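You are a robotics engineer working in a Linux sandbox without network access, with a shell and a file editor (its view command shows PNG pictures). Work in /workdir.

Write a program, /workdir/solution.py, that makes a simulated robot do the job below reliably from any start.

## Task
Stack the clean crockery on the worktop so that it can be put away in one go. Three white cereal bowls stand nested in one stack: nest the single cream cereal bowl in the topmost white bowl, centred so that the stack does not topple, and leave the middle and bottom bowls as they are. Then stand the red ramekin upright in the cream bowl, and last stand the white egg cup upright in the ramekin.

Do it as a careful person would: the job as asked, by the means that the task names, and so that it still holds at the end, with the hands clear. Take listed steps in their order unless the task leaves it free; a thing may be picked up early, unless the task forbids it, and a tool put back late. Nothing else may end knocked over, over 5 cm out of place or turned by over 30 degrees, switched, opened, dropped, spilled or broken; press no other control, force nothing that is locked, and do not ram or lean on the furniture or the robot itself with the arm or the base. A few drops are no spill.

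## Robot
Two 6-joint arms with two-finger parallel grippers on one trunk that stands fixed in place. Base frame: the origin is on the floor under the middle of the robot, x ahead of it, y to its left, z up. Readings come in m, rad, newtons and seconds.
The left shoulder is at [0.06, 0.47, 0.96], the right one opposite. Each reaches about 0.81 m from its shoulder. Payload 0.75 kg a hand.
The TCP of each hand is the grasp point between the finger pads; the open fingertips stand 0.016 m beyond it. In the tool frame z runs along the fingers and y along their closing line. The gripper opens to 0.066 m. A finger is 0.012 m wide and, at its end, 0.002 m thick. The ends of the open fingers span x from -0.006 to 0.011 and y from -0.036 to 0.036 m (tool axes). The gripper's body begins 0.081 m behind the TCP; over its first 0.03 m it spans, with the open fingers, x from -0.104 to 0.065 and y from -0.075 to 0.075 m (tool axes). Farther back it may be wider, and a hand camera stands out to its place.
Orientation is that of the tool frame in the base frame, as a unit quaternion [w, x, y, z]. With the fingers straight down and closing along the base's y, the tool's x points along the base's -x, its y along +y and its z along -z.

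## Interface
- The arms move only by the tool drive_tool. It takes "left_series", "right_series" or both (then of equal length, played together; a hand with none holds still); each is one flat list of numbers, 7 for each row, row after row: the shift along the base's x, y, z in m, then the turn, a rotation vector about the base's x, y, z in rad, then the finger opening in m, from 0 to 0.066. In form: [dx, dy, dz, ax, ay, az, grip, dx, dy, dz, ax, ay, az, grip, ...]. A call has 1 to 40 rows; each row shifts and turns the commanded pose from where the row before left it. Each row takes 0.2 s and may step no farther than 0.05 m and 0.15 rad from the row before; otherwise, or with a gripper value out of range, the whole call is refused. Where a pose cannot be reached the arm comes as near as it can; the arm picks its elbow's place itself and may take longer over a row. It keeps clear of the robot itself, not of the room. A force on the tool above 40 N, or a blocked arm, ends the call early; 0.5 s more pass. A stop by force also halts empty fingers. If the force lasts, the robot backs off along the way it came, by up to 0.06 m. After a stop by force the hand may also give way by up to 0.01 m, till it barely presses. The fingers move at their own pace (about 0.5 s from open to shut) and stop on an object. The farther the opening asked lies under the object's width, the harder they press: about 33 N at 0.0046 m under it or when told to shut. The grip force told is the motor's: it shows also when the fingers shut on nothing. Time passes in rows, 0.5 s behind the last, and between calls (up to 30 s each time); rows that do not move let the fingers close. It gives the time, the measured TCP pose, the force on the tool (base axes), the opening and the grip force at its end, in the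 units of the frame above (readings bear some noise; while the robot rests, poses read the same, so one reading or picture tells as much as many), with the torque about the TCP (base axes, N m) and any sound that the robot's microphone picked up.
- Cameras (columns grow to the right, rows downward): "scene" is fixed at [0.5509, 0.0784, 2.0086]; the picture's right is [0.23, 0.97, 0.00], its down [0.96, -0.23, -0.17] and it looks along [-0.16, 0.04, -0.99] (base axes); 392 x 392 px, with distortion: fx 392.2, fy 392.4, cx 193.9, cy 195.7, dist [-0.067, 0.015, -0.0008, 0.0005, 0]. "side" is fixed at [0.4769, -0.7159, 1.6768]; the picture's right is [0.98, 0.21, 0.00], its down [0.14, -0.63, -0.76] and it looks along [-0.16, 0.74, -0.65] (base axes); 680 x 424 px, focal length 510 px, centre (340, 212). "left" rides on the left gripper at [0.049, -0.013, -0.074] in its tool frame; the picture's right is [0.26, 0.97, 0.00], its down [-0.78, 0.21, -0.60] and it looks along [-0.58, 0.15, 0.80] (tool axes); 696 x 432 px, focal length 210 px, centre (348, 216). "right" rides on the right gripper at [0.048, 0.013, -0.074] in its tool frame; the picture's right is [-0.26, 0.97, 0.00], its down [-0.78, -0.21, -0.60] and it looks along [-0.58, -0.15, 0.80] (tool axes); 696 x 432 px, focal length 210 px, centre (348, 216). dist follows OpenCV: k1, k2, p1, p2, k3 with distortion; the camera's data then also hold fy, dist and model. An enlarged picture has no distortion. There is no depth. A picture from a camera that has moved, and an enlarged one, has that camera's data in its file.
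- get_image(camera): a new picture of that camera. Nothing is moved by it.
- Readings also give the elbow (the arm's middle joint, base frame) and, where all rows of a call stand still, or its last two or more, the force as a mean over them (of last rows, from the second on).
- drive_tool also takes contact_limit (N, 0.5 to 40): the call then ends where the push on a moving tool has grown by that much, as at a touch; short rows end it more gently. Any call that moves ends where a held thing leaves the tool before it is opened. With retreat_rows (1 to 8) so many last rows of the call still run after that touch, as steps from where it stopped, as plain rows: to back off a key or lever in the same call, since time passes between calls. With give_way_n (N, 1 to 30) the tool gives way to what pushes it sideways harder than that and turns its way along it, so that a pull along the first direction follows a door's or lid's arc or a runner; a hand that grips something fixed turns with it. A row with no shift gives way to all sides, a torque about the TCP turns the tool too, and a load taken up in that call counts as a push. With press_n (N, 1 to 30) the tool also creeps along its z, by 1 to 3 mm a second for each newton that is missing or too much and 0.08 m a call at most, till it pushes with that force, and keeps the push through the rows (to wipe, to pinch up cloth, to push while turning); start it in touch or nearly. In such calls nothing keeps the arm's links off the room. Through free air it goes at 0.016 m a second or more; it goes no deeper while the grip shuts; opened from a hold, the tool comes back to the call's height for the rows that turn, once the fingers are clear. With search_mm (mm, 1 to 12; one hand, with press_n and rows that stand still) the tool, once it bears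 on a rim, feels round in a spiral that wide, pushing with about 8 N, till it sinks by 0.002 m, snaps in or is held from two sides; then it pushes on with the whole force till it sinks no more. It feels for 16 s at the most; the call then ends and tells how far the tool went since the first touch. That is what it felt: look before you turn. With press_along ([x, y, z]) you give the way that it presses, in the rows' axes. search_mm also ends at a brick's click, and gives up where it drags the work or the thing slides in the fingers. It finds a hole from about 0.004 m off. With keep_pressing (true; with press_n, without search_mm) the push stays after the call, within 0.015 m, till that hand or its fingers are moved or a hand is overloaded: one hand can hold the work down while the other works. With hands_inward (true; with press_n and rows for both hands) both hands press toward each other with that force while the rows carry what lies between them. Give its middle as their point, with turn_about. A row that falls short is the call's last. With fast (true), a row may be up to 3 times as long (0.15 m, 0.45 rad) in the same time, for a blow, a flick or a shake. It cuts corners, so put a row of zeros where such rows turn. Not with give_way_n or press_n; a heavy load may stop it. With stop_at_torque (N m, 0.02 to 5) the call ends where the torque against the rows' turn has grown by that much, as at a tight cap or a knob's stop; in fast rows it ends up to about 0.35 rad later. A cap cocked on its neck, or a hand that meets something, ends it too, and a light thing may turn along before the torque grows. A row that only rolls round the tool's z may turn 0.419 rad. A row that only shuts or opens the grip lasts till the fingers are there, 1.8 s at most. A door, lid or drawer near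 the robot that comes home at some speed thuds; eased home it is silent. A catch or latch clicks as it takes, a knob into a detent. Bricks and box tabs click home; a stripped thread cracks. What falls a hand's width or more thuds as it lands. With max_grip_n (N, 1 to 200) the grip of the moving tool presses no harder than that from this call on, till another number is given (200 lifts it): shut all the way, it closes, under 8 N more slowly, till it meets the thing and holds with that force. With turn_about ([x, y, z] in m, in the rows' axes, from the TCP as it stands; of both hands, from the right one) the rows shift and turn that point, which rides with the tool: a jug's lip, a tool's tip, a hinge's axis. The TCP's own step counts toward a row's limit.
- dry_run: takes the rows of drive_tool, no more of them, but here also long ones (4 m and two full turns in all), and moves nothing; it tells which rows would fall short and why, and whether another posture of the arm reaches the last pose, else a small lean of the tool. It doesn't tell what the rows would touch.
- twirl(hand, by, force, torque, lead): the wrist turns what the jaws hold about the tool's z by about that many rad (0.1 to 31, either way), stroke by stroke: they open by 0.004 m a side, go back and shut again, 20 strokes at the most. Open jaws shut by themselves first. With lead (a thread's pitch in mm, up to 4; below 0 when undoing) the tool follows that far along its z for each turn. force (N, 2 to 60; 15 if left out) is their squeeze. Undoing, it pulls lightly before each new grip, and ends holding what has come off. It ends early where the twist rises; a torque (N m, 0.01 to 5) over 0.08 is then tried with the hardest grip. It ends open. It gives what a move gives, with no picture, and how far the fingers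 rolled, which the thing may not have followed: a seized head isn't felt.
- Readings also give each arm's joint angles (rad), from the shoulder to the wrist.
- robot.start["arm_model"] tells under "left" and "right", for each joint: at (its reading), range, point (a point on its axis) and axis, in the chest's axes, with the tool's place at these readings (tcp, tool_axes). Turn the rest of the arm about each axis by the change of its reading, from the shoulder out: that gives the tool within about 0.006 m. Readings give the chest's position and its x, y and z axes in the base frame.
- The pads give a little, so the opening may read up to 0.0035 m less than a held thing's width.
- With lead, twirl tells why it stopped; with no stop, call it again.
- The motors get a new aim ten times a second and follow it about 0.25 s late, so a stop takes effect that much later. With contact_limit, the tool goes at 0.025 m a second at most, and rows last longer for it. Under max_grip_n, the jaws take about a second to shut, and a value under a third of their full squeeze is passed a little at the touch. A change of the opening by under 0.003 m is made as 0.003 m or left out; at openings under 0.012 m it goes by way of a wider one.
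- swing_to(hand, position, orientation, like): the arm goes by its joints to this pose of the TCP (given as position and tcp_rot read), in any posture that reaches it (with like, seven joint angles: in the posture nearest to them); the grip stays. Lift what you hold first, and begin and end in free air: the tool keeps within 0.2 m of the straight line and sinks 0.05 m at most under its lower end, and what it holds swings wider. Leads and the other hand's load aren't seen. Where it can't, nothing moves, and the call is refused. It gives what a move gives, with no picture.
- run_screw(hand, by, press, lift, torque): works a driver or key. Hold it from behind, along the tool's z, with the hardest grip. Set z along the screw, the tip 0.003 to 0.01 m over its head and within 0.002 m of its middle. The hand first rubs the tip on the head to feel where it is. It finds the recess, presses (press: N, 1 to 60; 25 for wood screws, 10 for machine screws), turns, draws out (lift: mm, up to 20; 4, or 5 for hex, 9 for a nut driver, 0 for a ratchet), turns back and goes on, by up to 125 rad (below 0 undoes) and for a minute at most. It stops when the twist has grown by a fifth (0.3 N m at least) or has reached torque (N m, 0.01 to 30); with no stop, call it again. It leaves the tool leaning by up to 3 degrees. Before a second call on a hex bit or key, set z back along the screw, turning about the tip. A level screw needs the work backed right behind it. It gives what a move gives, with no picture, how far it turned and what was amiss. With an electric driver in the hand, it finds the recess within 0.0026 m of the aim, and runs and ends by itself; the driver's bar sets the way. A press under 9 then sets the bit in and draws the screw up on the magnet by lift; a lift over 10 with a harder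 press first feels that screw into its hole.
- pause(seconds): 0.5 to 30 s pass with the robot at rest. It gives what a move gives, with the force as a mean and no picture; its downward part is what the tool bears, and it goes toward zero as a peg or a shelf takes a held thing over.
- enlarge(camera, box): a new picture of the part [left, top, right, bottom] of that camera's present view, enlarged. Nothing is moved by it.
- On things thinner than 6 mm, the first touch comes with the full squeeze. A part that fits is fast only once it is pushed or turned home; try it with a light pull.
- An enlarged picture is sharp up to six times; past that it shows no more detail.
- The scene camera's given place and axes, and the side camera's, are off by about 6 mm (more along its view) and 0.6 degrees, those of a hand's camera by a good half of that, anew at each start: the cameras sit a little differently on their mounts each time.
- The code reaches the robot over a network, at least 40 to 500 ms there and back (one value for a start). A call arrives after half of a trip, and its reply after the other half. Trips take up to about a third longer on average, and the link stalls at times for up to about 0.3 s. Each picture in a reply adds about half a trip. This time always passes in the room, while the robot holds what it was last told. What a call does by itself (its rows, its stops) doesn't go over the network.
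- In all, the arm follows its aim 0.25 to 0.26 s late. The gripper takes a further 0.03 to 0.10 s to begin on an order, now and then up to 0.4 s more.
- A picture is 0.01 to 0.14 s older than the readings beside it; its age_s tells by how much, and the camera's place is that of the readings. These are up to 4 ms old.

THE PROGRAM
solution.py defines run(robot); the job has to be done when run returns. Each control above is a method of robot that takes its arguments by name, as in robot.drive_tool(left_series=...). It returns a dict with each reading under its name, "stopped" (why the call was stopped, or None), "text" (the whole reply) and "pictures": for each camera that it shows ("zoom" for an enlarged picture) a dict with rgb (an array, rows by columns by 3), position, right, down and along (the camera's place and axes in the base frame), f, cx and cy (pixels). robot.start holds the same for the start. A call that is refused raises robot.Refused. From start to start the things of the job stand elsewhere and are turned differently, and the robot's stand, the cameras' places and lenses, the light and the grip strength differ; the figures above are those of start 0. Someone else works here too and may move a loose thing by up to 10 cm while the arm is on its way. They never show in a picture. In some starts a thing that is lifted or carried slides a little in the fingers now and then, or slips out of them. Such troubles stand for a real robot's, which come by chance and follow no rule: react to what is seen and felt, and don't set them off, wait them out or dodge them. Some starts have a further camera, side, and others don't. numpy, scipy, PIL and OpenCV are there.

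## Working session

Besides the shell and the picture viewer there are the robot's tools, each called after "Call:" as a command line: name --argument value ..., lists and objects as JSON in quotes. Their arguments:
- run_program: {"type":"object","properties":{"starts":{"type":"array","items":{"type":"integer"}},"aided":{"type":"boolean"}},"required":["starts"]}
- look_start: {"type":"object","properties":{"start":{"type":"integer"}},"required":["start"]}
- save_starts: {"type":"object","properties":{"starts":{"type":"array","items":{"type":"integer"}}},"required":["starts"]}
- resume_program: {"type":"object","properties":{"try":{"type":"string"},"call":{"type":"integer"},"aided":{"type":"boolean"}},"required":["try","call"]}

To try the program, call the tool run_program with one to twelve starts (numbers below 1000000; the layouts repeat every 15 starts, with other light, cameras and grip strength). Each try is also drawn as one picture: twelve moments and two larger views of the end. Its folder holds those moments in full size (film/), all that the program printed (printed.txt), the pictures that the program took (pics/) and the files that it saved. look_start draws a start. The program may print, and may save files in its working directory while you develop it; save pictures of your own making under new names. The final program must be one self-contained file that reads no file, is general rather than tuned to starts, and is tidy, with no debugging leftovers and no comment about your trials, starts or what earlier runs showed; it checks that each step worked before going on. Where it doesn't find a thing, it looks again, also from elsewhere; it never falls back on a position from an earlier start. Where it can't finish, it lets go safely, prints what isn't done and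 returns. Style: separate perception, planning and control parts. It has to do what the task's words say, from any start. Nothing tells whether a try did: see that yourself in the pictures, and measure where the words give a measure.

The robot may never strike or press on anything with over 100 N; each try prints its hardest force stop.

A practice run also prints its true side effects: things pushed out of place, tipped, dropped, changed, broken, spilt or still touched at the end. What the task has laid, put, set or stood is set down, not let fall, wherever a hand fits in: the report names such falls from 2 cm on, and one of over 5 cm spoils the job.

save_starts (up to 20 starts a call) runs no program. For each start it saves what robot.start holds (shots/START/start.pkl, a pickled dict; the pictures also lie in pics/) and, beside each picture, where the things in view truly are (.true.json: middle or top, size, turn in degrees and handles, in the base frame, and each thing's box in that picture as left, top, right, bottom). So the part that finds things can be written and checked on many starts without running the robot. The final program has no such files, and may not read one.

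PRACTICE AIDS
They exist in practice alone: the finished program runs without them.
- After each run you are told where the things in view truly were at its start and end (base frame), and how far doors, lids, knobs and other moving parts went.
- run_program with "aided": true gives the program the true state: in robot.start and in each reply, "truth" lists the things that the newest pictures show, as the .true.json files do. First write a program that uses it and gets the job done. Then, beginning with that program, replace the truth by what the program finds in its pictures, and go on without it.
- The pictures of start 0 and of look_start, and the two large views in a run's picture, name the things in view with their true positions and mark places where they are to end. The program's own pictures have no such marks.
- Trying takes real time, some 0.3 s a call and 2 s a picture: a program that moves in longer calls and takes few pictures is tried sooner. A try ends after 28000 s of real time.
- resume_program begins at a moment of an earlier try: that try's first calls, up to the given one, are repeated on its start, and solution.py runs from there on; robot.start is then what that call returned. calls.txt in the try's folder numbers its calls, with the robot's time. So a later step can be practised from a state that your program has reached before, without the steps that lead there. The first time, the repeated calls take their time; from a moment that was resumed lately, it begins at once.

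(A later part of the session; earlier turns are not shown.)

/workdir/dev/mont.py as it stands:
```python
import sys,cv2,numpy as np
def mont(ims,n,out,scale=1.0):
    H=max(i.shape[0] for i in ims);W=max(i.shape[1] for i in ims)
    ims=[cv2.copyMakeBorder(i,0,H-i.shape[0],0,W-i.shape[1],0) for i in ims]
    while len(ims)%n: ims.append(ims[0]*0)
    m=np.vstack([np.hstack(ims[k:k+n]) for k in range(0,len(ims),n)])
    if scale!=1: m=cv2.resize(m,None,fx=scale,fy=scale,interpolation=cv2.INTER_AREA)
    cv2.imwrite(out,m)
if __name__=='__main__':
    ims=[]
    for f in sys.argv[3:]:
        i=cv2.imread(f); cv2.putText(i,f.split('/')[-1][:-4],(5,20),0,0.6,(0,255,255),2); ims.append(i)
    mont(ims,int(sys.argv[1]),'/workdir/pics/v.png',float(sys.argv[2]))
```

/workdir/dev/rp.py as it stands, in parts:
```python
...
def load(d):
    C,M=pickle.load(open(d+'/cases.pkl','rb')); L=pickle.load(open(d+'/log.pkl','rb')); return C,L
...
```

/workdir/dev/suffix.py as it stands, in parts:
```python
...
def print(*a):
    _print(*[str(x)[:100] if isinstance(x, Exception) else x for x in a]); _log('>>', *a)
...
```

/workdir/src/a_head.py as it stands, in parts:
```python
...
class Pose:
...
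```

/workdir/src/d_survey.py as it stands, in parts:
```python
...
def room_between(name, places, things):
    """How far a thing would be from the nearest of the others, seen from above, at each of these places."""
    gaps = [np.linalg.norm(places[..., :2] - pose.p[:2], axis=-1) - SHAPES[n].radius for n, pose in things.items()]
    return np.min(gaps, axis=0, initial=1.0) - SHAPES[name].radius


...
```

Call:
run_program --starts '[114,115,117,118,119,120,121,122,124,125,128,131]' --aided true

```text
start 114: the program ran to its end; ended at 402 s after 195 calls; force stops 0; side effects: none; picture: runs/023_start114/film.png
truly, at the start (base frame, m): cereal bowl middle [0.412, 0.048, 0.944], turned 115.0 degrees; cereal bowl top [0.39, -0.26, 0.967], turned -90.0 degrees; ramekin middle [0.328, -0.416, 0.933], turned -83.0 degrees; bowl top [0.412, 0.048, 0.918], turned 115.0 degrees; egg cup middle [0.55, -0.329, 0.941], turned 154.0 degrees; ramekin top [0.328, -0.416, 0.918], turned -83.0 degrees; cereal bowl middle [0.39, -0.26, 0.993], turned -90.0 degrees; cereal bowl middle [0.39, -0.26, 0.969], turned -90.0 degrees; cereal bowl middle [0.39, -0.26, 0.944], turned -90.0 degrees; right hotplate lid middle [0.567, 0.525, 0.904], turned to -0.0 degrees (shut 0.0, open 88.0)
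truly, at the end (base frame, m): cereal bowl middle [0.391, -0.26, 1.018], turned 108.0 degrees; cereal bowl top [0.39, -0.26, 0.967], turned -90.0 degrees; ramekin middle [0.391, -0.26, 1.022], turned -97.0 degrees; bowl top [0.391, -0.26, 0.992], turned 108.0 degrees; egg cup middle [0.39, -0.26, 1.038], turned 173.0 degrees; ramekin top [0.391, -0.26, 1.007], turned -97.0 degrees; cereal bowl middle [0.39, -0.26, 0.993], turned -90.0 degrees; cereal bowl middle [0.39, -0.26, 0.969], turned -90.0 degrees; cereal bowl middle [0.39, -0.26, 0.944], turned -90.0 degrees; right hotplate lid middle [0.567, 0.525, 0.904], turned to -0.0 degrees (shut 0.0, open 88.0)
truly, parts that move: right hotplate lid turns from 0 (shut) to 88 (open) degrees: -0 at the start, -0 to -0 on the way, -0 at the end; right unit top drawer slides from 0 (shut) to 420 (open) mm: 0 at the start, 0 to 0 on the way, 0 at the end; salt mill head turns from 0 (shut) to 360 (open) degrees: 0 at the start, 0 to 0 on the way, 0 at the end
Setback: the cream bowl is not where it was
t46 PICK cream bowl right cost 3.5 depth 18 skew -30
Setback: right arm: stopped in row 7 (right hand): the held thing left the tool; the commanded pose is now th
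t134 PICK cream bowl right cost 1.6 depth 18 skew -10
t156 slid [-3.8 -0.  20.8] [-11.7  -2.3  -2.3] depth -2.6
Setback: the cream bowl has slid down the fingers
Setback: right arm: stopped in row 4 (right hand): the held thing left the tool; the commanded pose is now th
t185 PICK cream bowl right cost 1.3 depth 18 skew 0
t249 PICK ramekin right cost 1.2 depth 22 skew -0
t273 slid [ 0.  -0.   9.8] [-0.3 -0.3  0. ] depth 10.4
t310 PICK egg cup right cost 1.4 depth 22 skew 5
t324 slid [-0.5 -0.5  4.4] [ 0.6 -4.6 -0.1] depth 16.0
Setback: the egg cup has slid down the fingers
t352 PICK egg cup right cost 2.5 depth 22 skew 5
Done: all is stacked.
end t402 calls 196 pictures 74 cpu 75

start 115: the program ran to its end; ended at 605 s after 147 calls; force stops 0; side effects: none; picture: runs/023_start115/film.png
truly, at the start (base frame, m): cereal bowl middle [0.432, 0.129, 0.944], turned -49.0 degrees; cereal bowl top [0.394, -0.13, 0.967], turned -90.0 degrees; ramekin middle [0.383, -0.344, 0.933], turned 125.0 degrees; bowl top [0.432, 0.129, 0.918], turned -49.0 degrees; egg cup middle [0.557, -0.39, 0.941], turned -102.0 degrees; ramekin top [0.383, -0.344, 0.918], turned 125.0 degrees; cereal bowl middle [0.394, -0.13, 0.993], turned -90.0 degrees; cereal bowl middle [0.394, -0.13, 0.969], turned -90.0 degrees; cereal bowl middle [0.394, -0.13, 0.944], turned -90.0 degrees; right hotplate lid middle [0.617, 0.525, 0.904], turned to -0.0 degrees (shut 0.0, open 88.0)
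truly, at the end (base frame, m): cereal bowl middle [0.198, -0.27, 0.034], turned 99.0 degrees; cereal bowl top [0.394, -0.131, 0.967], turned -90.0 degrees; ramekin middle [0.383, -0.344, 0.933], turned 125.0 degrees; bowl top [0.198, -0.27, 0.008], turned 99.0 degrees; egg cup middle [0.557, -0.39, 0.941], turned -102.0 degrees; ramekin top [0.383, -0.344, 0.918], turned 125.0 degrees; right hotplate lid middle [0.617, 0.525, 0.904], turned to -0.0 degrees (shut 0.0, open 88.0)
truly, parts that move: right hotplate lid turns from 0 (shut) to 88 (open) degrees: -0 at the start, -0 to -0 on the way, -0 at the end; right unit top drawer slides from 0 (shut) to 420 (open) mm: 0 at the start, 0 to 0 on the way, 0 at the end; salt mill head turns from 0 (shut) to 360 (open) degrees: 0 at the start, 0 to 0 on the way, 0 at the end; pepper mill head turns from 0 (shut) to 360 (open) degrees: -0 at the start, -0 to -0 on the way, -0 at the end
t26 PICK cream bowl left cost 0.4 depth 21 skew -0 RELAY
t37 slid [ 0.1 -0.7  8.1] [-0.9 -0.4 -0.2] depth 11.2
t69 PICK cream bowl right cost 1.9 depth 18 skew -10
Setback: right arm: stopped in row 7 (right hand): the held thing left the tool; the commanded pose is now th
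Setback: the cream bowl can't be found
Setback: the cream bowl can't be found
Setback: the cream bowl can't be found
Setback: no hand can take the cream bowl where it is
Not done: the cream bowl is not on the pile; the ramekin is not on the pile; the egg cup is not on the pile.
end t605 calls 148 pictures 56 cpu 323

start 117: the program ran to its end; ended at 223 s after 109 calls; force stops 0; side effects: none; picture: runs/023_start117/film.png
truly, at the start (base frame, m): cereal bowl middle [0.41, 0.232, 0.944], turned 54.0 degrees; cereal bowl top [0.39, -0.015, 0.967], turned -90.0 degrees; ramekin middle [0.326, -0.232, 0.933], turned 171.0 degrees; bowl top [0.41, 0.232, 0.918], turned 54.0 degrees; egg cup middle [0.549, -0.18, 0.941], turned 103.0 degrees; ramekin top [0.326, -0.232, 0.918], turned 171.0 degrees; right hotplate lid middle [0.567, 0.725, 0.904], turned to -0.0 degrees (shut 0.0, open 88.0)
truly, at the end (base frame, m): cereal bowl middle [0.388, -0.013, 1.018], turned 0.0 degrees; cereal bowl top [0.39, -0.015, 0.967], turned -90.0 degrees; ramekin middle [0.389, -0.013, 1.022], turned -160.0 degrees; bowl top [0.388, -0.013, 0.992], turned 0.0 degrees; egg cup middle [0.388, -0.012, 1.038], turned 122.0 degrees; ramekin top [0.389, -0.013, 1.007], turned -160.0 degrees; right hotplate lid middle [0.567, 0.725, 0.904], turned to -0.0 degrees (shut 0.0, open 88.0)
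truly, parts that move: right hotplate lid turns from 0 (shut) to 88 (open) degrees: -0 at the start, -0 to -0 on the way, -0 at the end; right unit top drawer slides from 0 (shut) to 420 (open) mm: 0 at the start, 0 to 0 on the way, 0 at the end; salt mill head turns from 0 (shut) to 360 (open) degrees: 0 at the start, 0 to 0 on the way, 0 at the end
t18 PICK cream bowl left cost 2.0 depth 18 skew -10
Setback: the cream bowl is no longer before the fingers
t38 PICK cream bowl left cost 2.0 depth 18 skew -10
t114 PICK ramekin right cost 4.0 depth 22 skew 10
t171 PICK egg cup right cost 1.7 depth 20 skew -35
Done: all is stacked.
end t223 calls 110 pictures 47 cpu 53

start 118: the program ran to its end; ended at 225 s after 120 calls; force stops 0; side effects: none; picture: runs/023_start118/film.png
truly, at the start (base frame, m): cereal bowl middle [0.517, 0.062, 0.944], turned 131.0 degrees; cereal bowl top [0.39, -0.16, 0.967], turned -90.0 degrees; ramekin middle [0.358, -0.313, 0.933], turned 66.0 degrees; bowl top [0.517, 0.062, 0.918], turned 131.0 degrees; egg cup middle [0.537, -0.321, 0.941], turned 45.0 degrees; ramekin top [0.358, -0.313, 0.918], turned 66.0 degrees; cereal bowl middle [0.39, -0.16, 0.993], turned -90.0 degrees; cereal bowl middle [0.39, -0.16, 0.969], turned -90.0 degrees; cereal bowl middle [0.39, -0.16, 0.944], turned -90.0 degrees; right hotplate lid middle [0.567, 0.575, 0.904], turned to -0.0 degrees (shut 0.0, open 88.0)
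truly, at the end (base frame, m): cereal bowl middle [0.389, -0.16, 1.018], turned 128.0 degrees; cereal bowl top [0.39, -0.16, 0.967], turned -90.0 degrees; ramekin middle [0.39, -0.16, 1.022], turned 4.0 degrees; bowl top [0.389, -0.16, 0.992], turned 128.0 degrees; egg cup middle [0.39, -0.16, 1.038], turned 75.0 degrees; ramekin top [0.39, -0.16, 1.007], turned 4.0 degrees; right hotplate lid middle [0.567, 0.575, 0.904], turned to -0.0 degrees (shut 0.0, open 88.0); cereal bowl middle [0.39, -0.16, 0.993], turned -90.0 degrees
truly, parts that move: right hotplate lid turns from 0 (shut) to 88 (open) degrees: -0 at the start, -0 to -0 on the way, -0 at the end; salt mill head turns from 0 (shut) to 360 (open) degrees: 0 at the start, 0 to 0 on the way, 0 at the end
t25 PICK cream bowl left cost 0.5 depth 21 skew -10 RELAY
t70 PICK cream bowl right cost 1.2 depth 18 skew 0
t130 PICK ramekin right cost 1.8 depth 26 skew -0
t184 PICK egg cup right cost 0.5 depth 22 skew 15
Done: all is stacked.
end t226 calls 121 pictures 52 cpu 49

start 119: the program ran to its end; ended at 407 s after 213 calls; force stops 0; side effects: none; picture: runs/023_start119/film.png
truly, at the start (base frame, m): cereal bowl middle [0.512, 0.136, 0.944], turned 16.0 degrees; cereal bowl top [0.355, -0.13, 0.967], turned -90.0 degrees; ramekin middle [0.394, -0.265, 0.933], turned -94.0 degrees; bowl top [0.512, 0.136, 0.918], turned 16.0 degrees; egg cup middle [0.573, -0.26, 0.941], turned 152.0 degrees; ramekin top [0.394, -0.265, 0.918], turned -94.0 degrees; cereal bowl middle [0.355, -0.13, 0.993], turned -90.0 degrees; cereal bowl middle [0.355, -0.13, 0.969], turned -90.0 degrees; cereal bowl middle [0.355, -0.13, 0.944], turned -90.0 degrees; right hotplate lid middle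 [0.567, 0.525, 0.904], turned to -0.0 degrees (shut 0.0, open 88.0)
truly, at the end (base frame, m): cereal bowl middle [0.355, -0.131, 1.018], turned 36.0 degrees; cereal bowl top [0.355, -0.13, 0.967], turned -90.0 degrees; ramekin middle [0.355, -0.131, 1.022], turned -123.0 degrees; bowl top [0.355, -0.131, 0.992], turned 36.0 degrees; egg cup middle [0.355, -0.131, 1.038], turned 171.0 degrees; ramekin top [0.354, -0.13, 1.007], turned -123.0 degrees; right hotplate lid middle [0.567, 0.525, 0.904], turned to -0.0 degrees (shut 0.0, open 88.0); cereal bowl middle [0.355, -0.13, 0.993], turned -90.0 degrees
truly, parts that move: right hotplate lid turns from 0 (shut) to 88 (open) degrees: -0 at the start, -0 to -0 on the way, -0 at the end; right unit top drawer slides from 0 (shut) to 420 (open) mm: 0 at the start, 0 to 0 on the way, 0 at the end; salt mill head turns from 0 (shut) to 360 (open) degrees: 0 at the start, 0 to 0 on the way, 0 at the end
t26 PICK cream bowl left cost 0.3 depth 21 skew -0 RELAY
t70 PICK cream bowl right cost 2.7 depth 18 skew 10
t91 slid [0.9 0.2 6.8] [-1.3 -0.2 -0.1] depth 10.8
Setback: the cream bowl has slid down the fingers
t132 PICK cream bowl right cost 3.1 depth 18 skew -10
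t154 slid [-0.9  0.1  5.9] [-0.6  0.   0. ] depth 12.1
Setback: the cream bowl has slid down the fingers
t196 PICK cream bowl right cost 3.8 depth 18 skew 10
t266 PICK ramekin right cost 3.4 depth 22 skew 0
Setback: right arm: stopped in row 10 (right hand): the held thing left the tool; the commanded pose is now t
t310 PICK ramekin right cost 3.6 depth 18 skew 20
t360 PICK egg cup right cost 0.6 depth 21 skew 20
t384 slid [-2.   0.  -6.4] [-0.3 -0.8  0.1] depth 31.1
Done: all is stacked.
end t407 calls 214 pictures 83 cpu 100

start 120: the program ran to its end; ended at 236 s after 123 calls; force stops 0; side effects: none; picture: runs/023_start120/film.png
truly, at the start (base frame, m): cereal bowl middle [0.433, 0.213, 0.944], turned -107.0 degrees; cereal bowl top [0.39, 0.02, 0.967], turned -90.0 degrees; ramekin middle [0.35, -0.132, 0.933], turned -156.0 degrees; bowl top [0.433, 0.213, 0.918], turned -107.0 degrees; egg cup middle [0.585, -0.216, 0.941], turned 155.0 degrees; ramekin top [0.35, -0.132, 0.918], turned -156.0 degrees; right hotplate lid middle [0.567, 0.575, 0.904], turned to -0.0 degrees (shut 0.0, open 88.0)
truly, at the end (base frame, m): cereal bowl middle [0.39, 0.021, 1.018], turned -128.0 degrees; cereal bowl top [0.39, 0.02, 0.967], turned -90.0 degrees; ramekin middle [0.39, 0.02, 1.022], turned -133.0 degrees; bowl top [0.39, 0.021, 0.992], turned -128.0 degrees; egg cup middle [0.386, 0.017, 1.038], turned 172.0 degrees; ramekin top [0.39, 0.02, 1.007], turned -133.0 degrees; right hotplate lid middle [0.567, 0.575, 0.904], turned to -0.0 degrees (shut 0.0, open 88.0)
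truly, parts that move: right hotplate lid turns from 0 (shut) to 88 (open) degrees: -0 at the start, -0 to -0 on the way, -0 at the end; salt mill head turns from 0 (shut) to 360 (open) degrees: 0 at the start, 0 to 0 on the way, 0 at the end
t18 PICK cream bowl left cost 1.6 depth 18 skew -0
t84 PICK ramekin right cost 6.4 depth 18 skew 20
t140 PICK egg cup right cost 2.1 depth 19 skew -40
t156 slid [-7.5  0.1  8.1] [-0.3  3.3 -0.3] depth 8.1
Setback: the egg cup has slid down the fingers
t189 PICK egg cup right cost 2.2 depth 19 skew -40
Done: all is stacked.
end t236 calls 124 pictures 56 cpu 55

start 121: the program ran to its end; ended at 292 s after 155 calls; force stops 0; side effects: none; picture: runs/023_start121/film.png
truly, at the start (base frame, m): cereal bowl middle [0.456, 0.029, 0.944], turned -73.0 degrees; cereal bowl top [0.39, -0.164, 0.967], turned -90.0 degrees; ramekin middle [0.335, -0.385, 0.933], turned 156.0 degrees; bowl top [0.456, 0.029, 0.918], turned -73.0 degrees; egg cup middle [0.528, -0.273, 0.941], turned -173.0 degrees; ramekin top [0.335, -0.385, 0.918], turned 156.0 degrees; cereal bowl middle [0.39, -0.164, 0.993], turned -90.0 degrees; cereal bowl middle [0.39, -0.164, 0.969], turned -90.0 degrees; cereal bowl middle [0.39, -0.164, 0.944], turned -90.0 degrees; right hotplate lid middle [0.567, 0.525, 0.904], turned to -0.0 degrees (shut 0.0, open 88.0)
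truly, at the end (base frame, m): cereal bowl middle [0.389, -0.164, 1.018], turned -68.0 degrees; cereal bowl top [0.39, -0.164, 0.967], turned -90.0 degrees; ramekin middle [0.389, -0.165, 1.022], turned 136.0 degrees; bowl top [0.389, -0.164, 0.992], turned -68.0 degrees; egg cup middle [0.385, -0.163, 1.038], turned -163.0 degrees; ramekin top [0.388, -0.165, 1.007], turned 136.0 degrees; right hotplate lid middle [0.567, 0.525, 0.904], turned to -0.0 degrees (shut 0.0, open 88.0); cereal bowl middle [0.39, -0.164, 0.993], turned -90.0 degrees; cereal bowl middle [0.39, -0.164, 0.969], turned -90.0 degrees
truly, parts that move: right hotplate lid turns from 0 (shut) to 88 (open) degrees: -0 at the start, -0 to -0 on the way, -0 at the end; right unit top drawer slides from 0 (shut) to 420 (open) mm: 0 at the start, 0 to 0 on the way, 0 at the end; salt mill head turns from 0 (shut) to 360 (open) degrees: 0 at the start, 0 to 0 on the way, 0 at the end
t21 PICK cream bowl right cost 3.5 depth 18 skew 10
Setback: the cream bowl is no longer before the fingers
t48 PICK cream bowl left cost 1.4 depth 21 skew -20 RELAY
t93 PICK cream bowl right cost 1.3 depth 18 skew -0
t148 PICK ramekin right cost 1.5 depth 26 skew -0
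t163 slid [-0.   0.4 13.2] [-1.8  5.9  4.5] depth 12.6
Setback: the ramekin has slid down the fingers
t197 PICK ramekin right cost 1.8 depth 22 skew 10
t247 PICK egg cup right cost 1.9 depth 19 skew -40
Done: all is stacked.
end t292 calls 156 pictures 66 cpu 60

start 122: the program ran to its end; ended at 189 s after 103 calls; force stops 0; side effects: none; picture: runs/023_start122/film.png
truly, at the start (base frame, m): cereal bowl middle [0.469, 0.066, 0.944], turned -102.0 degrees; cereal bowl top [0.44, -0.19, 0.967], turned -90.0 degrees; ramekin middle [0.478, -0.34, 0.933], turned 101.0 degrees; bowl top [0.469, 0.066, 0.918], turned -102.0 degrees; egg cup middle [0.622, -0.258, 0.941], turned 96.0 degrees; ramekin top [0.478, -0.34, 0.918], turned 101.0 degrees; cereal bowl middle [0.44, -0.19, 0.993], turned -90.0 degrees; cereal bowl middle [0.44, -0.19, 0.969], turned -90.0 degrees; cereal bowl middle [0.44, -0.19, 0.944], turned -90.0 degrees; right hotplate lid middle [0.617, 0.575, 0.904], turned to -0.0 degrees (shut 0.0, open 88.0)
truly, at the end (base frame, m): cereal bowl middle [0.44, -0.19, 1.018], turned -111.0 degrees; cereal bowl top [0.44, -0.19, 0.967], turned -90.0 degrees; ramekin middle [0.44, -0.19, 1.022], turned 26.0 degrees; bowl top [0.44, -0.19, 0.992], turned -111.0 degrees; egg cup middle [0.442, -0.186, 1.038], turned 105.0 degrees; ramekin top [0.44, -0.19, 1.007], turned 26.0 degrees; cereal bowl middle [0.44, -0.19, 0.993], turned -90.0 degrees; right hotplate lid middle [0.617, 0.575, 0.904], turned to -0.0 degrees (shut 0.0, open 88.0); cereal bowl middle [0.44, -0.19, 0.969], turned -90.0 degrees; cereal bowl middle [0.44, -0.19, 0.944], turned -90.0 degrees
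truly, parts that move: right hotplate lid turns from 0 (shut) to 88 (open) degrees: -0 at the start, -0 to -0 on the way, -0 at the end; right unit top drawer slides from 0 (shut) to 420 (open) mm: 0 at the start, 0 to 0 on the way, 0 at the end; salt mill head turns from 0 (shut) to 360 (open) degrees: 0 at the start, 0 to 0 on the way, 0 at the end
t26 PICK cream bowl right cost 4.0 depth 18 skew -30
t90 PICK ramekin right cost 2.0 depth 26 skew 0
t145 PICK egg cup right cost 1.8 depth 19 skew -40
Done: all is stacked.
end t189 calls 104 pictures 42 cpu 37

start 124: the program ran to its end; ended at 191 s after 97 calls; force stops 0; side effects: none; picture: runs/023_start124/film.png
truly, at the start (base frame, m): cereal bowl middle [0.38, 0.169, 0.944], turned -85.0 degrees; cereal bowl top [0.349, -0.08, 0.967], turned -90.0 degrees; ramekin middle [0.319, -0.333, 0.933], turned 136.0 degrees; bowl top [0.38, 0.169, 0.918], turned -85.0 degrees; egg cup middle [0.517, -0.269, 0.941], turned 171.0 degrees; ramekin top [0.319, -0.333, 0.918], turned 136.0 degrees; cereal bowl middle [0.349, -0.08, 0.993], turned -90.0 degrees; cereal bowl middle [0.349, -0.08, 0.969], turned -90.0 degrees; cereal bowl middle [0.349, -0.08, 0.944], turned -90.0 degrees; right hotplate lid middle [0.567, 0.575, 0.904], turned to -0.0 degrees (shut 0.0, open 88.0)
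truly, at the end (base frame, m): cereal bowl middle [0.349, -0.078, 1.018], turned -155.0 degrees; cereal bowl top [0.349, -0.08, 0.967], turned -90.0 degrees; ramekin middle [0.349, -0.078, 1.022], turned -176.0 degrees; bowl top [0.349, -0.078, 0.992], turned -155.0 degrees; egg cup middle [0.349, -0.078, 1.038], turned -145.0 degrees; ramekin top [0.349, -0.078, 1.007], turned -176.0 degrees; right hotplate lid middle [0.567, 0.575, 0.904], turned to -0.0 degrees (shut 0.0, open 88.0)
truly, parts that move: right hotplate lid turns from 0 (shut) to 88 (open) degrees: -0 at the start, -0 to -0 on the way, -0 at the end; right unit top drawer slides from 0 (shut) to 420 (open) mm: 0 at the start, 0 to 0 on the way, 0 at the end; salt mill head turns from 0 (shut) to 360 (open) degrees: 0 at the start, 0 to 0 on the way, 0 at the end
t20 PICK cream bowl left cost 2.4 depth 18 skew -10
t85 PICK ramekin right cost 1.3 depth 26 skew 0
t142 PICK egg cup right cost 1.1 depth 22 skew 15
Done: all is stacked.
end t191 calls 98 pictures 44 cpu 40

start 125: the program ran to its end; ended at 297 s after 150 calls; force stops 0; side effects: none; picture: runs/023_start125/film.png
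truly, at the start (base frame, m): cereal bowl middle [0.472, 0.166, 0.944], turned 4.0 degrees; cereal bowl top [0.423, -0.03, 0.967], turned -90.0 degrees; ramekin middle [0.349, -0.268, 0.933], turned 63.0 degrees; bowl top [0.472, 0.166, 0.918], turned 4.0 degrees; egg cup middle [0.606, -0.161, 0.941], turned 97.0 degrees; ramekin top [0.349, -0.268, 0.918], turned 63.0 degrees; right hotplate lid middle [0.567, 0.625, 0.904], turned to -0.0 degrees (shut 0.0, open 88.0)
truly, at the end (base frame, m): cereal bowl middle [0.423, -0.031, 1.018], turned -35.0 degrees; cereal bowl top [0.423, -0.03, 0.967], turned -90.0 degrees; ramekin middle [0.423, -0.03, 1.022], turned 107.0 degrees; bowl top [0.423, -0.031, 0.992], turned -35.0 degrees; egg cup middle [0.423, -0.029, 1.038], turned 117.0 degrees; ramekin top [0.423, -0.03, 1.007], turned 107.0 degrees; right hotplate lid middle [0.567, 0.625, 0.904], turned to -0.0 degrees (shut 0.0, open 88.0)
truly, parts that move: right hotplate lid turns from 0 (shut) to 88 (open) degrees: -0 at the start, -0 to -0 on the way, -0 at the end; salt mill head turns from 0 (shut) to 360 (open) degrees: 0 at the start, 0 to 0 on the way, 0 at the end; right unit middle drawer slides from 0 (shut) to 420 (open) mm: 0 at the start, 0 to 0 on the way, 0 at the end
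t18 PICK cream bowl left cost 2.3 depth 18 skew -10
t86 PICK ramekin right cost 5.2 depth 22 skew 20
t104 slid [ 3.6 -0.3 13. ] [0.4 7.2 0.6] depth 10.2
Setback: the ramekin has slid down the fingers
t141 PICK ramekin right cost 5.4 depth 22 skew 20
t157 slid [ 4.4 -0.3 11. ] [ 3.3 -0.7 -1.5] depth 11.0
t163 slid [ 1.2 -0.2  4.5] [ 0.4 -1.9  0.2] depth 6.3
Setback: the ramekin has slid down the fingers
t199 PICK ramekin right cost 5.3 depth 22 skew 20
t250 PICK egg cup right cost 2.0 depth 19 skew -40
Done: all is stacked.
end t297 calls 151 pictures 65 cpu 91

start 128: the program ran to its end; ended at 189 s after 98 calls; force stops 0; side effects: none; picture: runs/023_start128/film.png
truly, at the start (base frame, m): cereal bowl middle [0.523, 0.262, 0.944], turned 25.0 degrees; cereal bowl top [0.35, 0.07, 0.967], turned -90.0 degrees; ramekin middle [0.323, -0.197, 0.933], turned -52.0 degrees; bowl top [0.523, 0.262, 0.918], turned 25.0 degrees; egg cup middle [0.442, -0.067, 0.941], turned -172.0 degrees; ramekin top [0.323, -0.197, 0.918], turned -52.0 degrees; cereal bowl middle [0.35, 0.07, 0.993], turned -90.0 degrees; cereal bowl middle [0.35, 0.07, 0.969], turned -90.0 degrees; cereal bowl middle [0.35, 0.07, 0.944], turned -90.0 degrees
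truly, at the end (base frame, m): cereal bowl middle [0.351, 0.071, 1.018], turned -6.0 degrees; cereal bowl top [0.35, 0.07, 0.967], turned -90.0 degrees; ramekin middle [0.35, 0.07, 1.022], turned -34.0 degrees; bowl top [0.351, 0.071, 0.992], turned -6.0 degrees; egg cup middle [0.352, 0.071, 1.038], turned -153.0 degrees; ramekin top [0.35, 0.07, 1.007], turned -34.0 degrees; right hotplate lid middle [0.567, 0.725, 0.904], turned to -0.0 degrees (shut 0.0, open 88.0)
truly, parts that move: right hotplate lid turns from 0 (shut) to 88 (open) degrees: -0 at the start, -0 to -0 on the way, -0 at the end; right unit top drawer slides from 0 (shut) to 420 (open) mm: 0 at the start, 0 to 0 on the way, 0 at the end; salt mill head turns from 0 (shut) to 360 (open) degrees: 0 at the start, 0 to 0 on the way, 0 at the end; right unit middle drawer slides from 0 (shut) to 420 (open) mm: 0 at the start, 0 to 0 on the way, 0 at the end
t21 PICK cream bowl left cost 1.1 depth 18 skew -0
t93 PICK ramekin right cost 8.3 depth 18 skew 30
t148 PICK egg cup right cost 3.2 depth 19 skew 40
Done: all is stacked.
end t189 calls 99 pictures 44 cpu 59

start 131: the program ran to its end; ended at 195 s after 93 calls; force stops 0; side effects: none; picture: runs/023_start131/film.png
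truly, at the start (base frame, m): cereal bowl middle [0.594, 0.227, 0.944], turned -173.0 degrees; cereal bowl top [0.529, -0.03, 0.967], turned -90.0 degrees; ramekin middle [0.427, -0.175, 0.933], turned -169.0 degrees; bowl top [0.594, 0.227, 0.918], turned -173.0 degrees; egg cup middle [0.559, -0.254, 0.941], turned -90.0 degrees; ramekin top [0.427, -0.175, 0.918], turned -169.0 degrees; right hotplate lid middle [0.617, 0.625, 0.904], turned to -0.0 degrees (shut 0.0, open 88.0)
truly, at the end (base frame, m): cereal bowl middle [0.53, -0.031, 1.018], turned 165.0 degrees; cereal bowl top [0.529, -0.03, 0.967], turned -90.0 degrees; ramekin middle [0.53, -0.031, 1.022], turned -168.0 degrees; bowl top [0.53, -0.031, 0.992], turned 165.0 degrees; egg cup middle [0.532, -0.029, 1.038], turned -72.0 degrees; ramekin top [0.53, -0.031, 1.007], turned -168.0 degrees; right hotplate lid middle [0.617, 0.625, 0.904], turned to -0.0 degrees (shut 0.0, open 88.0)
truly, parts that move: right hotplate lid turns from 0 (shut) to 88 (open) degrees: -0 at the start, -0 to -0 on the way, -0 at the end; right unit top drawer slides from 0 (shut) to 420 (open) mm: 0 at the start, 0 to 0 on the way, 0 at the end; salt mill head turns from 0 (shut) to 360 (open) degrees: 0 at the start, 0 to 0 on the way, 0 at the end
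t25 PICK cream bowl left cost 5.3 depth 18 skew -30
t93 PICK ramekin right cost 11.2 depth 18 skew 30
t154 PICK egg cup right cost 4.1 depth 18 skew -45
Done: all is stacked.
end t195 calls 94 pictures 41 cpu 58
```

```bash
cd /workdir; grep -B14 -A6 'held thing left' runs/023_start115/dev.txt | cut -c1-210 | head -40; echo ======; grep -B5 -A8 'Setback.*held thing left' runs/023_start114/dev.txt | cut -c1-210
```

```text
   #25 t68 r rows 28 want [  39.4  529.7 -112.4] miss [-8.5  2.2  1.6]  [ 317.9  -11.  1059.3] gap 34.1 f 0 F [10. 23. 11.]  
   #26 t69 r rows 4 want [ 8.5 -2.2 -1.6] miss [-1.   0.9 -0.6]  [ 325.4  -12.3 1057.1] gap 34.1 f 0 F [11. 24. 10.]  
P11 locate True cream 1.00/135 fits 3 offset [  1.  -10.   -3.6] change [  1.  -10.   -3.6] twist [-1.   3.1 -0.9] 
>> t69 PICK cream bowl right cost 1.9 depth 18 skew -10
   #28 t72 r rows 6 want [ -0.5   9.4 -40.7] miss [-0.9 -0.5 -3.7]  [ 324.4   -3.7 1012.6] gap 34.1 f 0 F [11. 26.  5.]  
   #29 t73 r rows 3 want [0.9 0.5 3.7] miss [-0.8  0.3 -1.5]  [ 324.5   -2.9 1014.8] gap 34.1 f 0 F [12. 26.  6.]  
P12 locate True cream 0.99/159 fits 1 offset [  1.7 -10.2  -3.7] change [ 0.7 -0.1 -0.1] twist [-1.2  3.1 -0.9] 
   #31 t76 r rows 10 want [  7.4   6.4 -37.4] miss [-1.6  0.2  7.2]  [330.8   3.6 984.9] gap 34.1 f 0 F [-0.  0.  6.]  
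   #32 t77 r rows 4 want [ 1.6 -0.2 -7.2] miss [ 0.6 -0.4 -1.4]  [333.    3.  976.3] gap 34.1 f 0 F [-3. -5.  2.]  
P13 locate True cream 0.96/183 fits 1 offset [  1.8 -10.4  -3.2] change [ 0.1 -0.2  0.5] twist [-1.4  3.1 -0.9] 
   #34 t79 r rows 3 d [0. 0. 0.] [0. 0. 0.] g0 -> [333.2   3.1 976.3] gap 3.7 f 33 F [-3. -4.  4.]  
P14 grip True cream 0.65/125 fits 6 centre [395.5  33.9 945. ] tilt 0.8 slid [ 1.3  0.2 -0.2] [ 0.2 -0.3  1.7] depth 19.2 TRUE [397.  38. 945.] tilt 2
   #36 t85 r rows 10 want [ 0.  -0.6 40. ] miss [-0.6 -0.8 -3.7]  [ 333.     1.1 1012.7] gap 3.5 f 33 F [ -6. -12. -12.]  
P15 grip True cream 0.96/134 fits 1 centre [393.1  27.3 973. ] tilt 4.7 slid [0.4 3.5 1.3] [-0.4  0.3  0.8] depth 16.9 TRUE [398.  34. 969.] tilt 3
   #38 t89 r rows 16 d [115.1 -31.3   3.4] [ 1.8 -6.6 32.1] g0 -> [ 368.5   -9.1 1077.7] gap 0.0 f 26 F [-4. -6. -4.] stopped in row 7 (right hand): the held thing left the tool; the commanded pose is now the m
>> Setback: right arm: stopped in row 7 (right hand): the held thing left the tool; the commanded pose is now the measured one
   #39 t90 r rows 3 d [0. 0. 0.] [0. 0. 0.] g14 -> [ 368.5   -9.1 1077.8] gap 14.1 f 0 F [-4. -7. -5.]  
   #40 t93 r rows 10 want [-6.5 -8.4 38.6] miss [2.2 3.7 5.6]  [ 364.2  -13.8 1122. ] gap 14.1 f 0 F [15. 25. 13.]  
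   #41 t99 r rows 27 want [ -77.7 -526.3   47.4] miss [-0.7 -0.6  3.9]  [ 285.8 -540.7 1173.3] gap 14.1 f 0 F [ -9.   4. -12.]  
P16 survey missing ['cream bowl'] {'ramek': [379.0, -354.0, 0], 'egg c': [555.0, -400.0, 0]} ['TRUE [ 198. -270.   34.] tilt 0', 'TRUE [ 383. -344.  933.] tilt 0', 'TRUE [ 557. -390.  941.] tilt 0']
   #43 t104 l rows 9 want [-78.4 116.8  -0.9] miss [-0.9  0.2  0.6]  [ 206.5  655.9 1170. ] gap 13.9 f 0 F [-3. -6. -6.]  
   #44 t107 r rows 9 want [ -78.4 -115.    -3.9] miss [-0.1 -2.5  1.1]  [ 207.3 -658.2 1170.5] gap 14.1 f 0 F [1. 0. 7.]  
======
P8 grip True cream 0.99/129 fits 1 centre [379.1 115.6 944. ] tilt 1.5 slid [0.6 2.3 0.6] [ 0.8 -0.3  1.6] depth 16.1 TRUE [395. 111. 945.] tilt 1
   #32 t74 r rows 10 want [ 0.5 -1.  40. ] miss [ -0.8  -2.2 -10.3]  [ 400.    31.7 1003.1] gap 4.2 f 31 F [ -3.  -6. -12.]  
   #33 t76 r rows 6 want [ 0.8  2.2 10.3] miss [ 0.3  2.1 -1.3]  [ 401.1   36.  1012.1] gap 4.2 f 31 F [ 7. 13. -5.]  
P9 grip True cream 0.96/125 fits 1 centre [379.6 114.6 978.4] tilt 2.4 slid [-0.4  0.5 -0.3] [ 1.   0.6 -0.4] depth 16.0 TRUE [396. 110. 979.] tilt 3
   #35 t79 r rows 10 d [ -13.8 -123.8  -11.9] [ 1.6  1.2 -9.8] g0 -> [ 390.4  -54.8 1018.9] gap 0.0 f 24 F [0. 1. 0.] stopped in row 7 (right hand): the held thing left the tool; the commanded pose is now the m
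>> Setback: right arm: stopped in row 7 (right hand): the held thing left the tool; the commanded pose is now the measured one
   #36 t81 r rows 3 d [0. 0. 0.] [0. 0. 0.] g14 -> [ 390.4  -54.8 1018.9] gap 14.0 f 0 F [ 0.  0. -1.]  
   #37 t84 r rows 10 want [  0.7 -11.9  38.2] miss [ 0.2  1.9 13.7]  [ 391.3  -64.8 1070.8] gap 14.0 f 0 F [  0.   0. -10.]  
   #38 t85 r rows 6 want [ -0.2  -1.9 -13.7] miss [-0.6 -1.5  4.7]  [ 390.5  -68.2 1061.8] gap 14.0 f 0 F [ -8. -11.  -5.]  
   #39 t93 r rows 33 want [-104.  -471.9  107.6] miss [ 4.  -0.   1.5]  [ 290.5 -540.1 1170.9] gap 14.0 f 0 F [ -7.   4. -11.]  
P10 survey missing ['cream bowl'] {'ramek': [310.0, -415.0, 0], 'egg c': [531.0, -324.0, 0]} ['TRUE [396.  49. 944.] tilt 0', 'TRUE [ 328. -416.  933.] tilt 0', 'TRUE [ 550. -329.  941.] tilt 0']
   #41 t98 l rows 9 want [-79.3 115.9   0.9] miss [-0.9  2.8 -2.3]  [ 206.5  658.5 1167.1] gap 66.1 f 0 F [-2. -7. -8.]  
   #42 t101 r rows 9 want [ -83.1 -115.6   -1.5] miss [-2.7  0.4  1.6]  [ 204.7 -655.3 1171. ] gap 14.0 f 0 F [-4.  7. -7.]  
P11 survey missing ['cream bowl'] {} ['TRUE [396.  49. 944.] tilt 0']
--
   #65 t156 r rows 4 want [ 1.1 -4.9  6.4] miss [ 1.4  0.8 -1.9]  [ 388.8  -87.6 1014.1] gap 2.4 f 31 F [10. 14. -2.]  
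P19 grip True cream 0.79/108 fits 6 centre [407.4 -32.3 948.3] tilt 12.3 slid [-3.8 -0.  20.8] [-11.7  -2.3  -2.3] depth -2.6 TRUE [413. -21. 951.] tilt 13
>> Setback: the cream bowl has slid down the fingers
P20 grip True cream 0.83/116 fits 1 centre [406.9 -33.8 948.7] tilt 12.3 slid [-0.2  0.7 -0.1] [-0.1  0.4 -0.6] depth -2.9 TRUE [413. -21. 951.] tilt 13
   #68 t162 r rows 9 d [-91.7 -30.8   1.7] [ 9.5 -6.4 -1.7] g0 -> [ 357.  -100.9 1022.1] gap 0.0 f 24 F [2. 4. 1.] stopped in row 4 (right hand): the held thing left the tool; the commanded pose is now the meas
>> Setback: right arm: stopped in row 4 (right hand): the held thing left the tool; the commanded pose is now the measured one
   #69 t164 r rows 3 d [0. 0. 0.] [0. 0. 0.] g14 -> [ 357.  -100.8 1022. ] gap 14.0 f 0 F [1. 3. 2.]  
   #70 t167 r rows 10 want [ -8.3 -14.7  36.2] miss [-1.6 -0.4  0.8]  [ 347.1 -115.9 1059. ] gap 14.0 f 0 F [-1.  1. -8.]  
   #71 t174 r rows 30 want [ -60.6 -424.2  110.4] miss [ 2.6 -1.8  3. ]  [ 289.1 -541.9 1172.4] gap 14.0 f 0 F [ -9.   4. -12.]  
P21 survey missing [] {'cream': [399.0, -9.0, 0], 'ramek': [309.0, -415.0, 0], 'egg c': [531.0, -324.0, 0]} ['TRUE [416. -13. 944.] tilt 0', 'TRUE [ 328. -416.  933.] tilt 0', 'TRUE [ 550. -329.  941.] tilt 0']
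   #73 t183 r rows 27 want [  52.8  495.3 -114. ] miss [ 3.7 -4.4  6.9]  [ 345.6  -51.  1065.3] gap 33.9 f 0 F [14. 20.  9.]  
   #74 t185 r rows 4 want [-3.7  4.4 -6.9] miss [-0.6 -2.3  2.5]  [ 341.3  -48.9 1060.9] gap 33.9 f 0 F [-10. -19. -10.]  
P22 locate True cream 0.89/144 fits 1 offset [-15.2   5.6  -1.8] change [-6.3 18.  -2. ] twist [-1.6  0.2  1.8] 
>> t185 PICK cream bowl right cost 1.3 depth 18 skew 0
```

View /workdir/runs/023_start115/film.png

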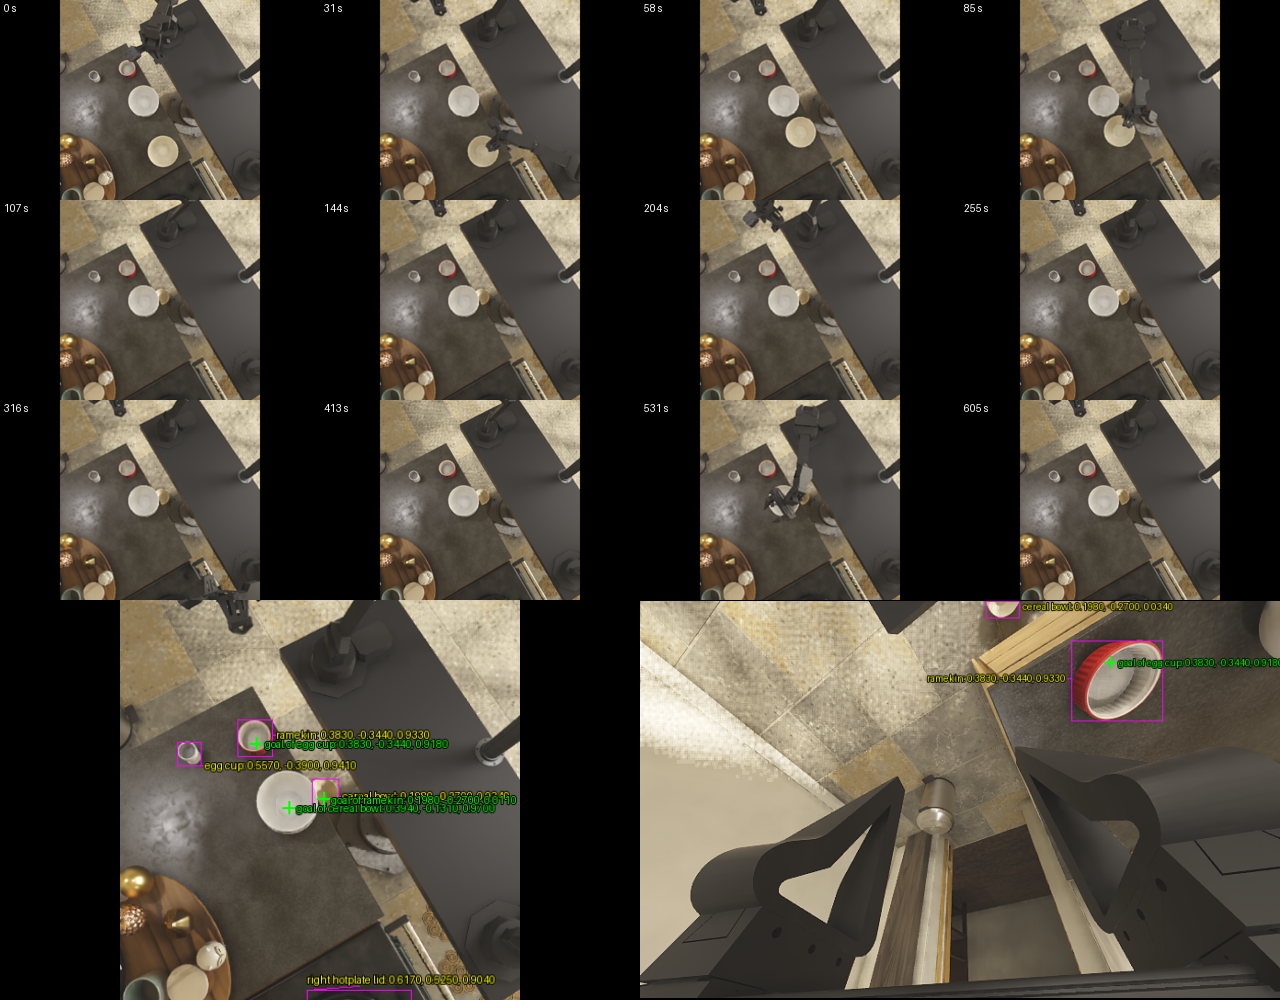

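```bash
cd /workdir/dev; cat > t42.py <<'E'
from lib import *
import solution_alias if False else None
E
cat > t42.py <<'E'
from lib import *
import __main__,types
sys.modules['solution']=__main__
class U(pickle.Unpickler):
    def find_class(s,m,n):
        return globals()[n] if n in ('Pose',) else super().find_class(m,n)
out=[]
for d in sorted(sum((glob.glob(f'/workdir/runs/{a}_*') for a in sys.argv[1:]),[])):
    log=U(open(d+'/log.pkl','rb')).load(); cases,_=U(open(d+'/cases.pkl','rb')).load()
    G=[c for c in cases if c[0]=='grip']
    for a,b in zip(G,G[1:]):
        if a[6][0]==4 and b[6][0]==4 and b[2]-a[2]<7 and a[3]['held']==b[3]['held'] and log[a[2]-1][0]=='drive_tool':
            if b[2]+1>=len(log) or log[b[2]+1][0]!='drive_tool': continue
            k=log[b[2]+1][1]; rows=np.reshape(list(k.values())[0],(-1,7)); z=np.cumsum(rows[:,2])*1e3
            n=b[3]['held']; T={m:Pose(*p) for m,p in b[4].items()}
            if z.max()>25 and z[-1]<25: out.append(f"{d[-12:]} {n[:4]} call {b[2]} at {T[n].p[:2]*1e3} up {z.max():.0f} room {room_between(n,T[n].p,{m:p for m,p in T.items() if m!=n})*1e3:.0f}")
            else: out.append(None)
print(len(out)); print('\n'.join(filter(None,out)))
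E
python3 t42.py 018 019 021 023; sed -n 1,30p rp.py
```

```text
163
/018_start66 crea call 26 at [552.5 -65. ] up 55 room 35
/018_start66 crea call 50 at [401.  -15.8] up 26 room 58
/018_start67 crea call 23 at [417.2 191.9] up 56 room 26
/019_start86 crea call 41 at [495.2 205.7] up 26 room 94
/019_start86 crea call 58 at [474.4 245. ] up 27 room 136
021_start103 egg  call 102 at [ 537.5 -324.2] up 29 room 118
021_start111 crea call 32 at [587.5 -30.6] up 40 room 95
023_start114 rame call 116 at [ 309.2 -417.6] up 135 room 55
023_start115 crea call 37 at [395.5  34.4] up 53 room 25
023_start117 crea call 22 at [382.9 156. ] up 96 room 14
023_start118 egg  call 102 at [ 539.3 -316.8] up 27 room 120
023_start121 crea call 24 at [524.6  17.9] up 61 room 85
from lib import *
class FA(Arm):
    def __init__(s,st):
        s.kinematics=Kinematics(st['side'])
        for k,v in st.items(): setattr(s,k,Pose(*v) if isinstance(v,tuple) else v)
def load(d):
    C,M=pickle.load(open(d+'/cases.pkl','rb')); L=pickle.load(open(d+'/log.pkl','rb')); return C,L
def view_of(L,call,arm=None):
    p=dict(next(iter(L[call][2]['pictures'].values()))); p['rgb']=cv2.imdecode(p['rgb'],1); v=View(p)
    if arm: v.hide_fingers(arm.mount,arm.gap)
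    return v
def truth(L,call,name):
    for t in L[call][2].get('truth',[]):
        if 'foot_top_z' in t and t['name']=={BOWL:'cereal bowl'}.get(name,name): return t
def world(things,pile):
    W=World(); W.things={n:Pose(*v) for n,v in things.items()}; W.pile=pile; return W
```

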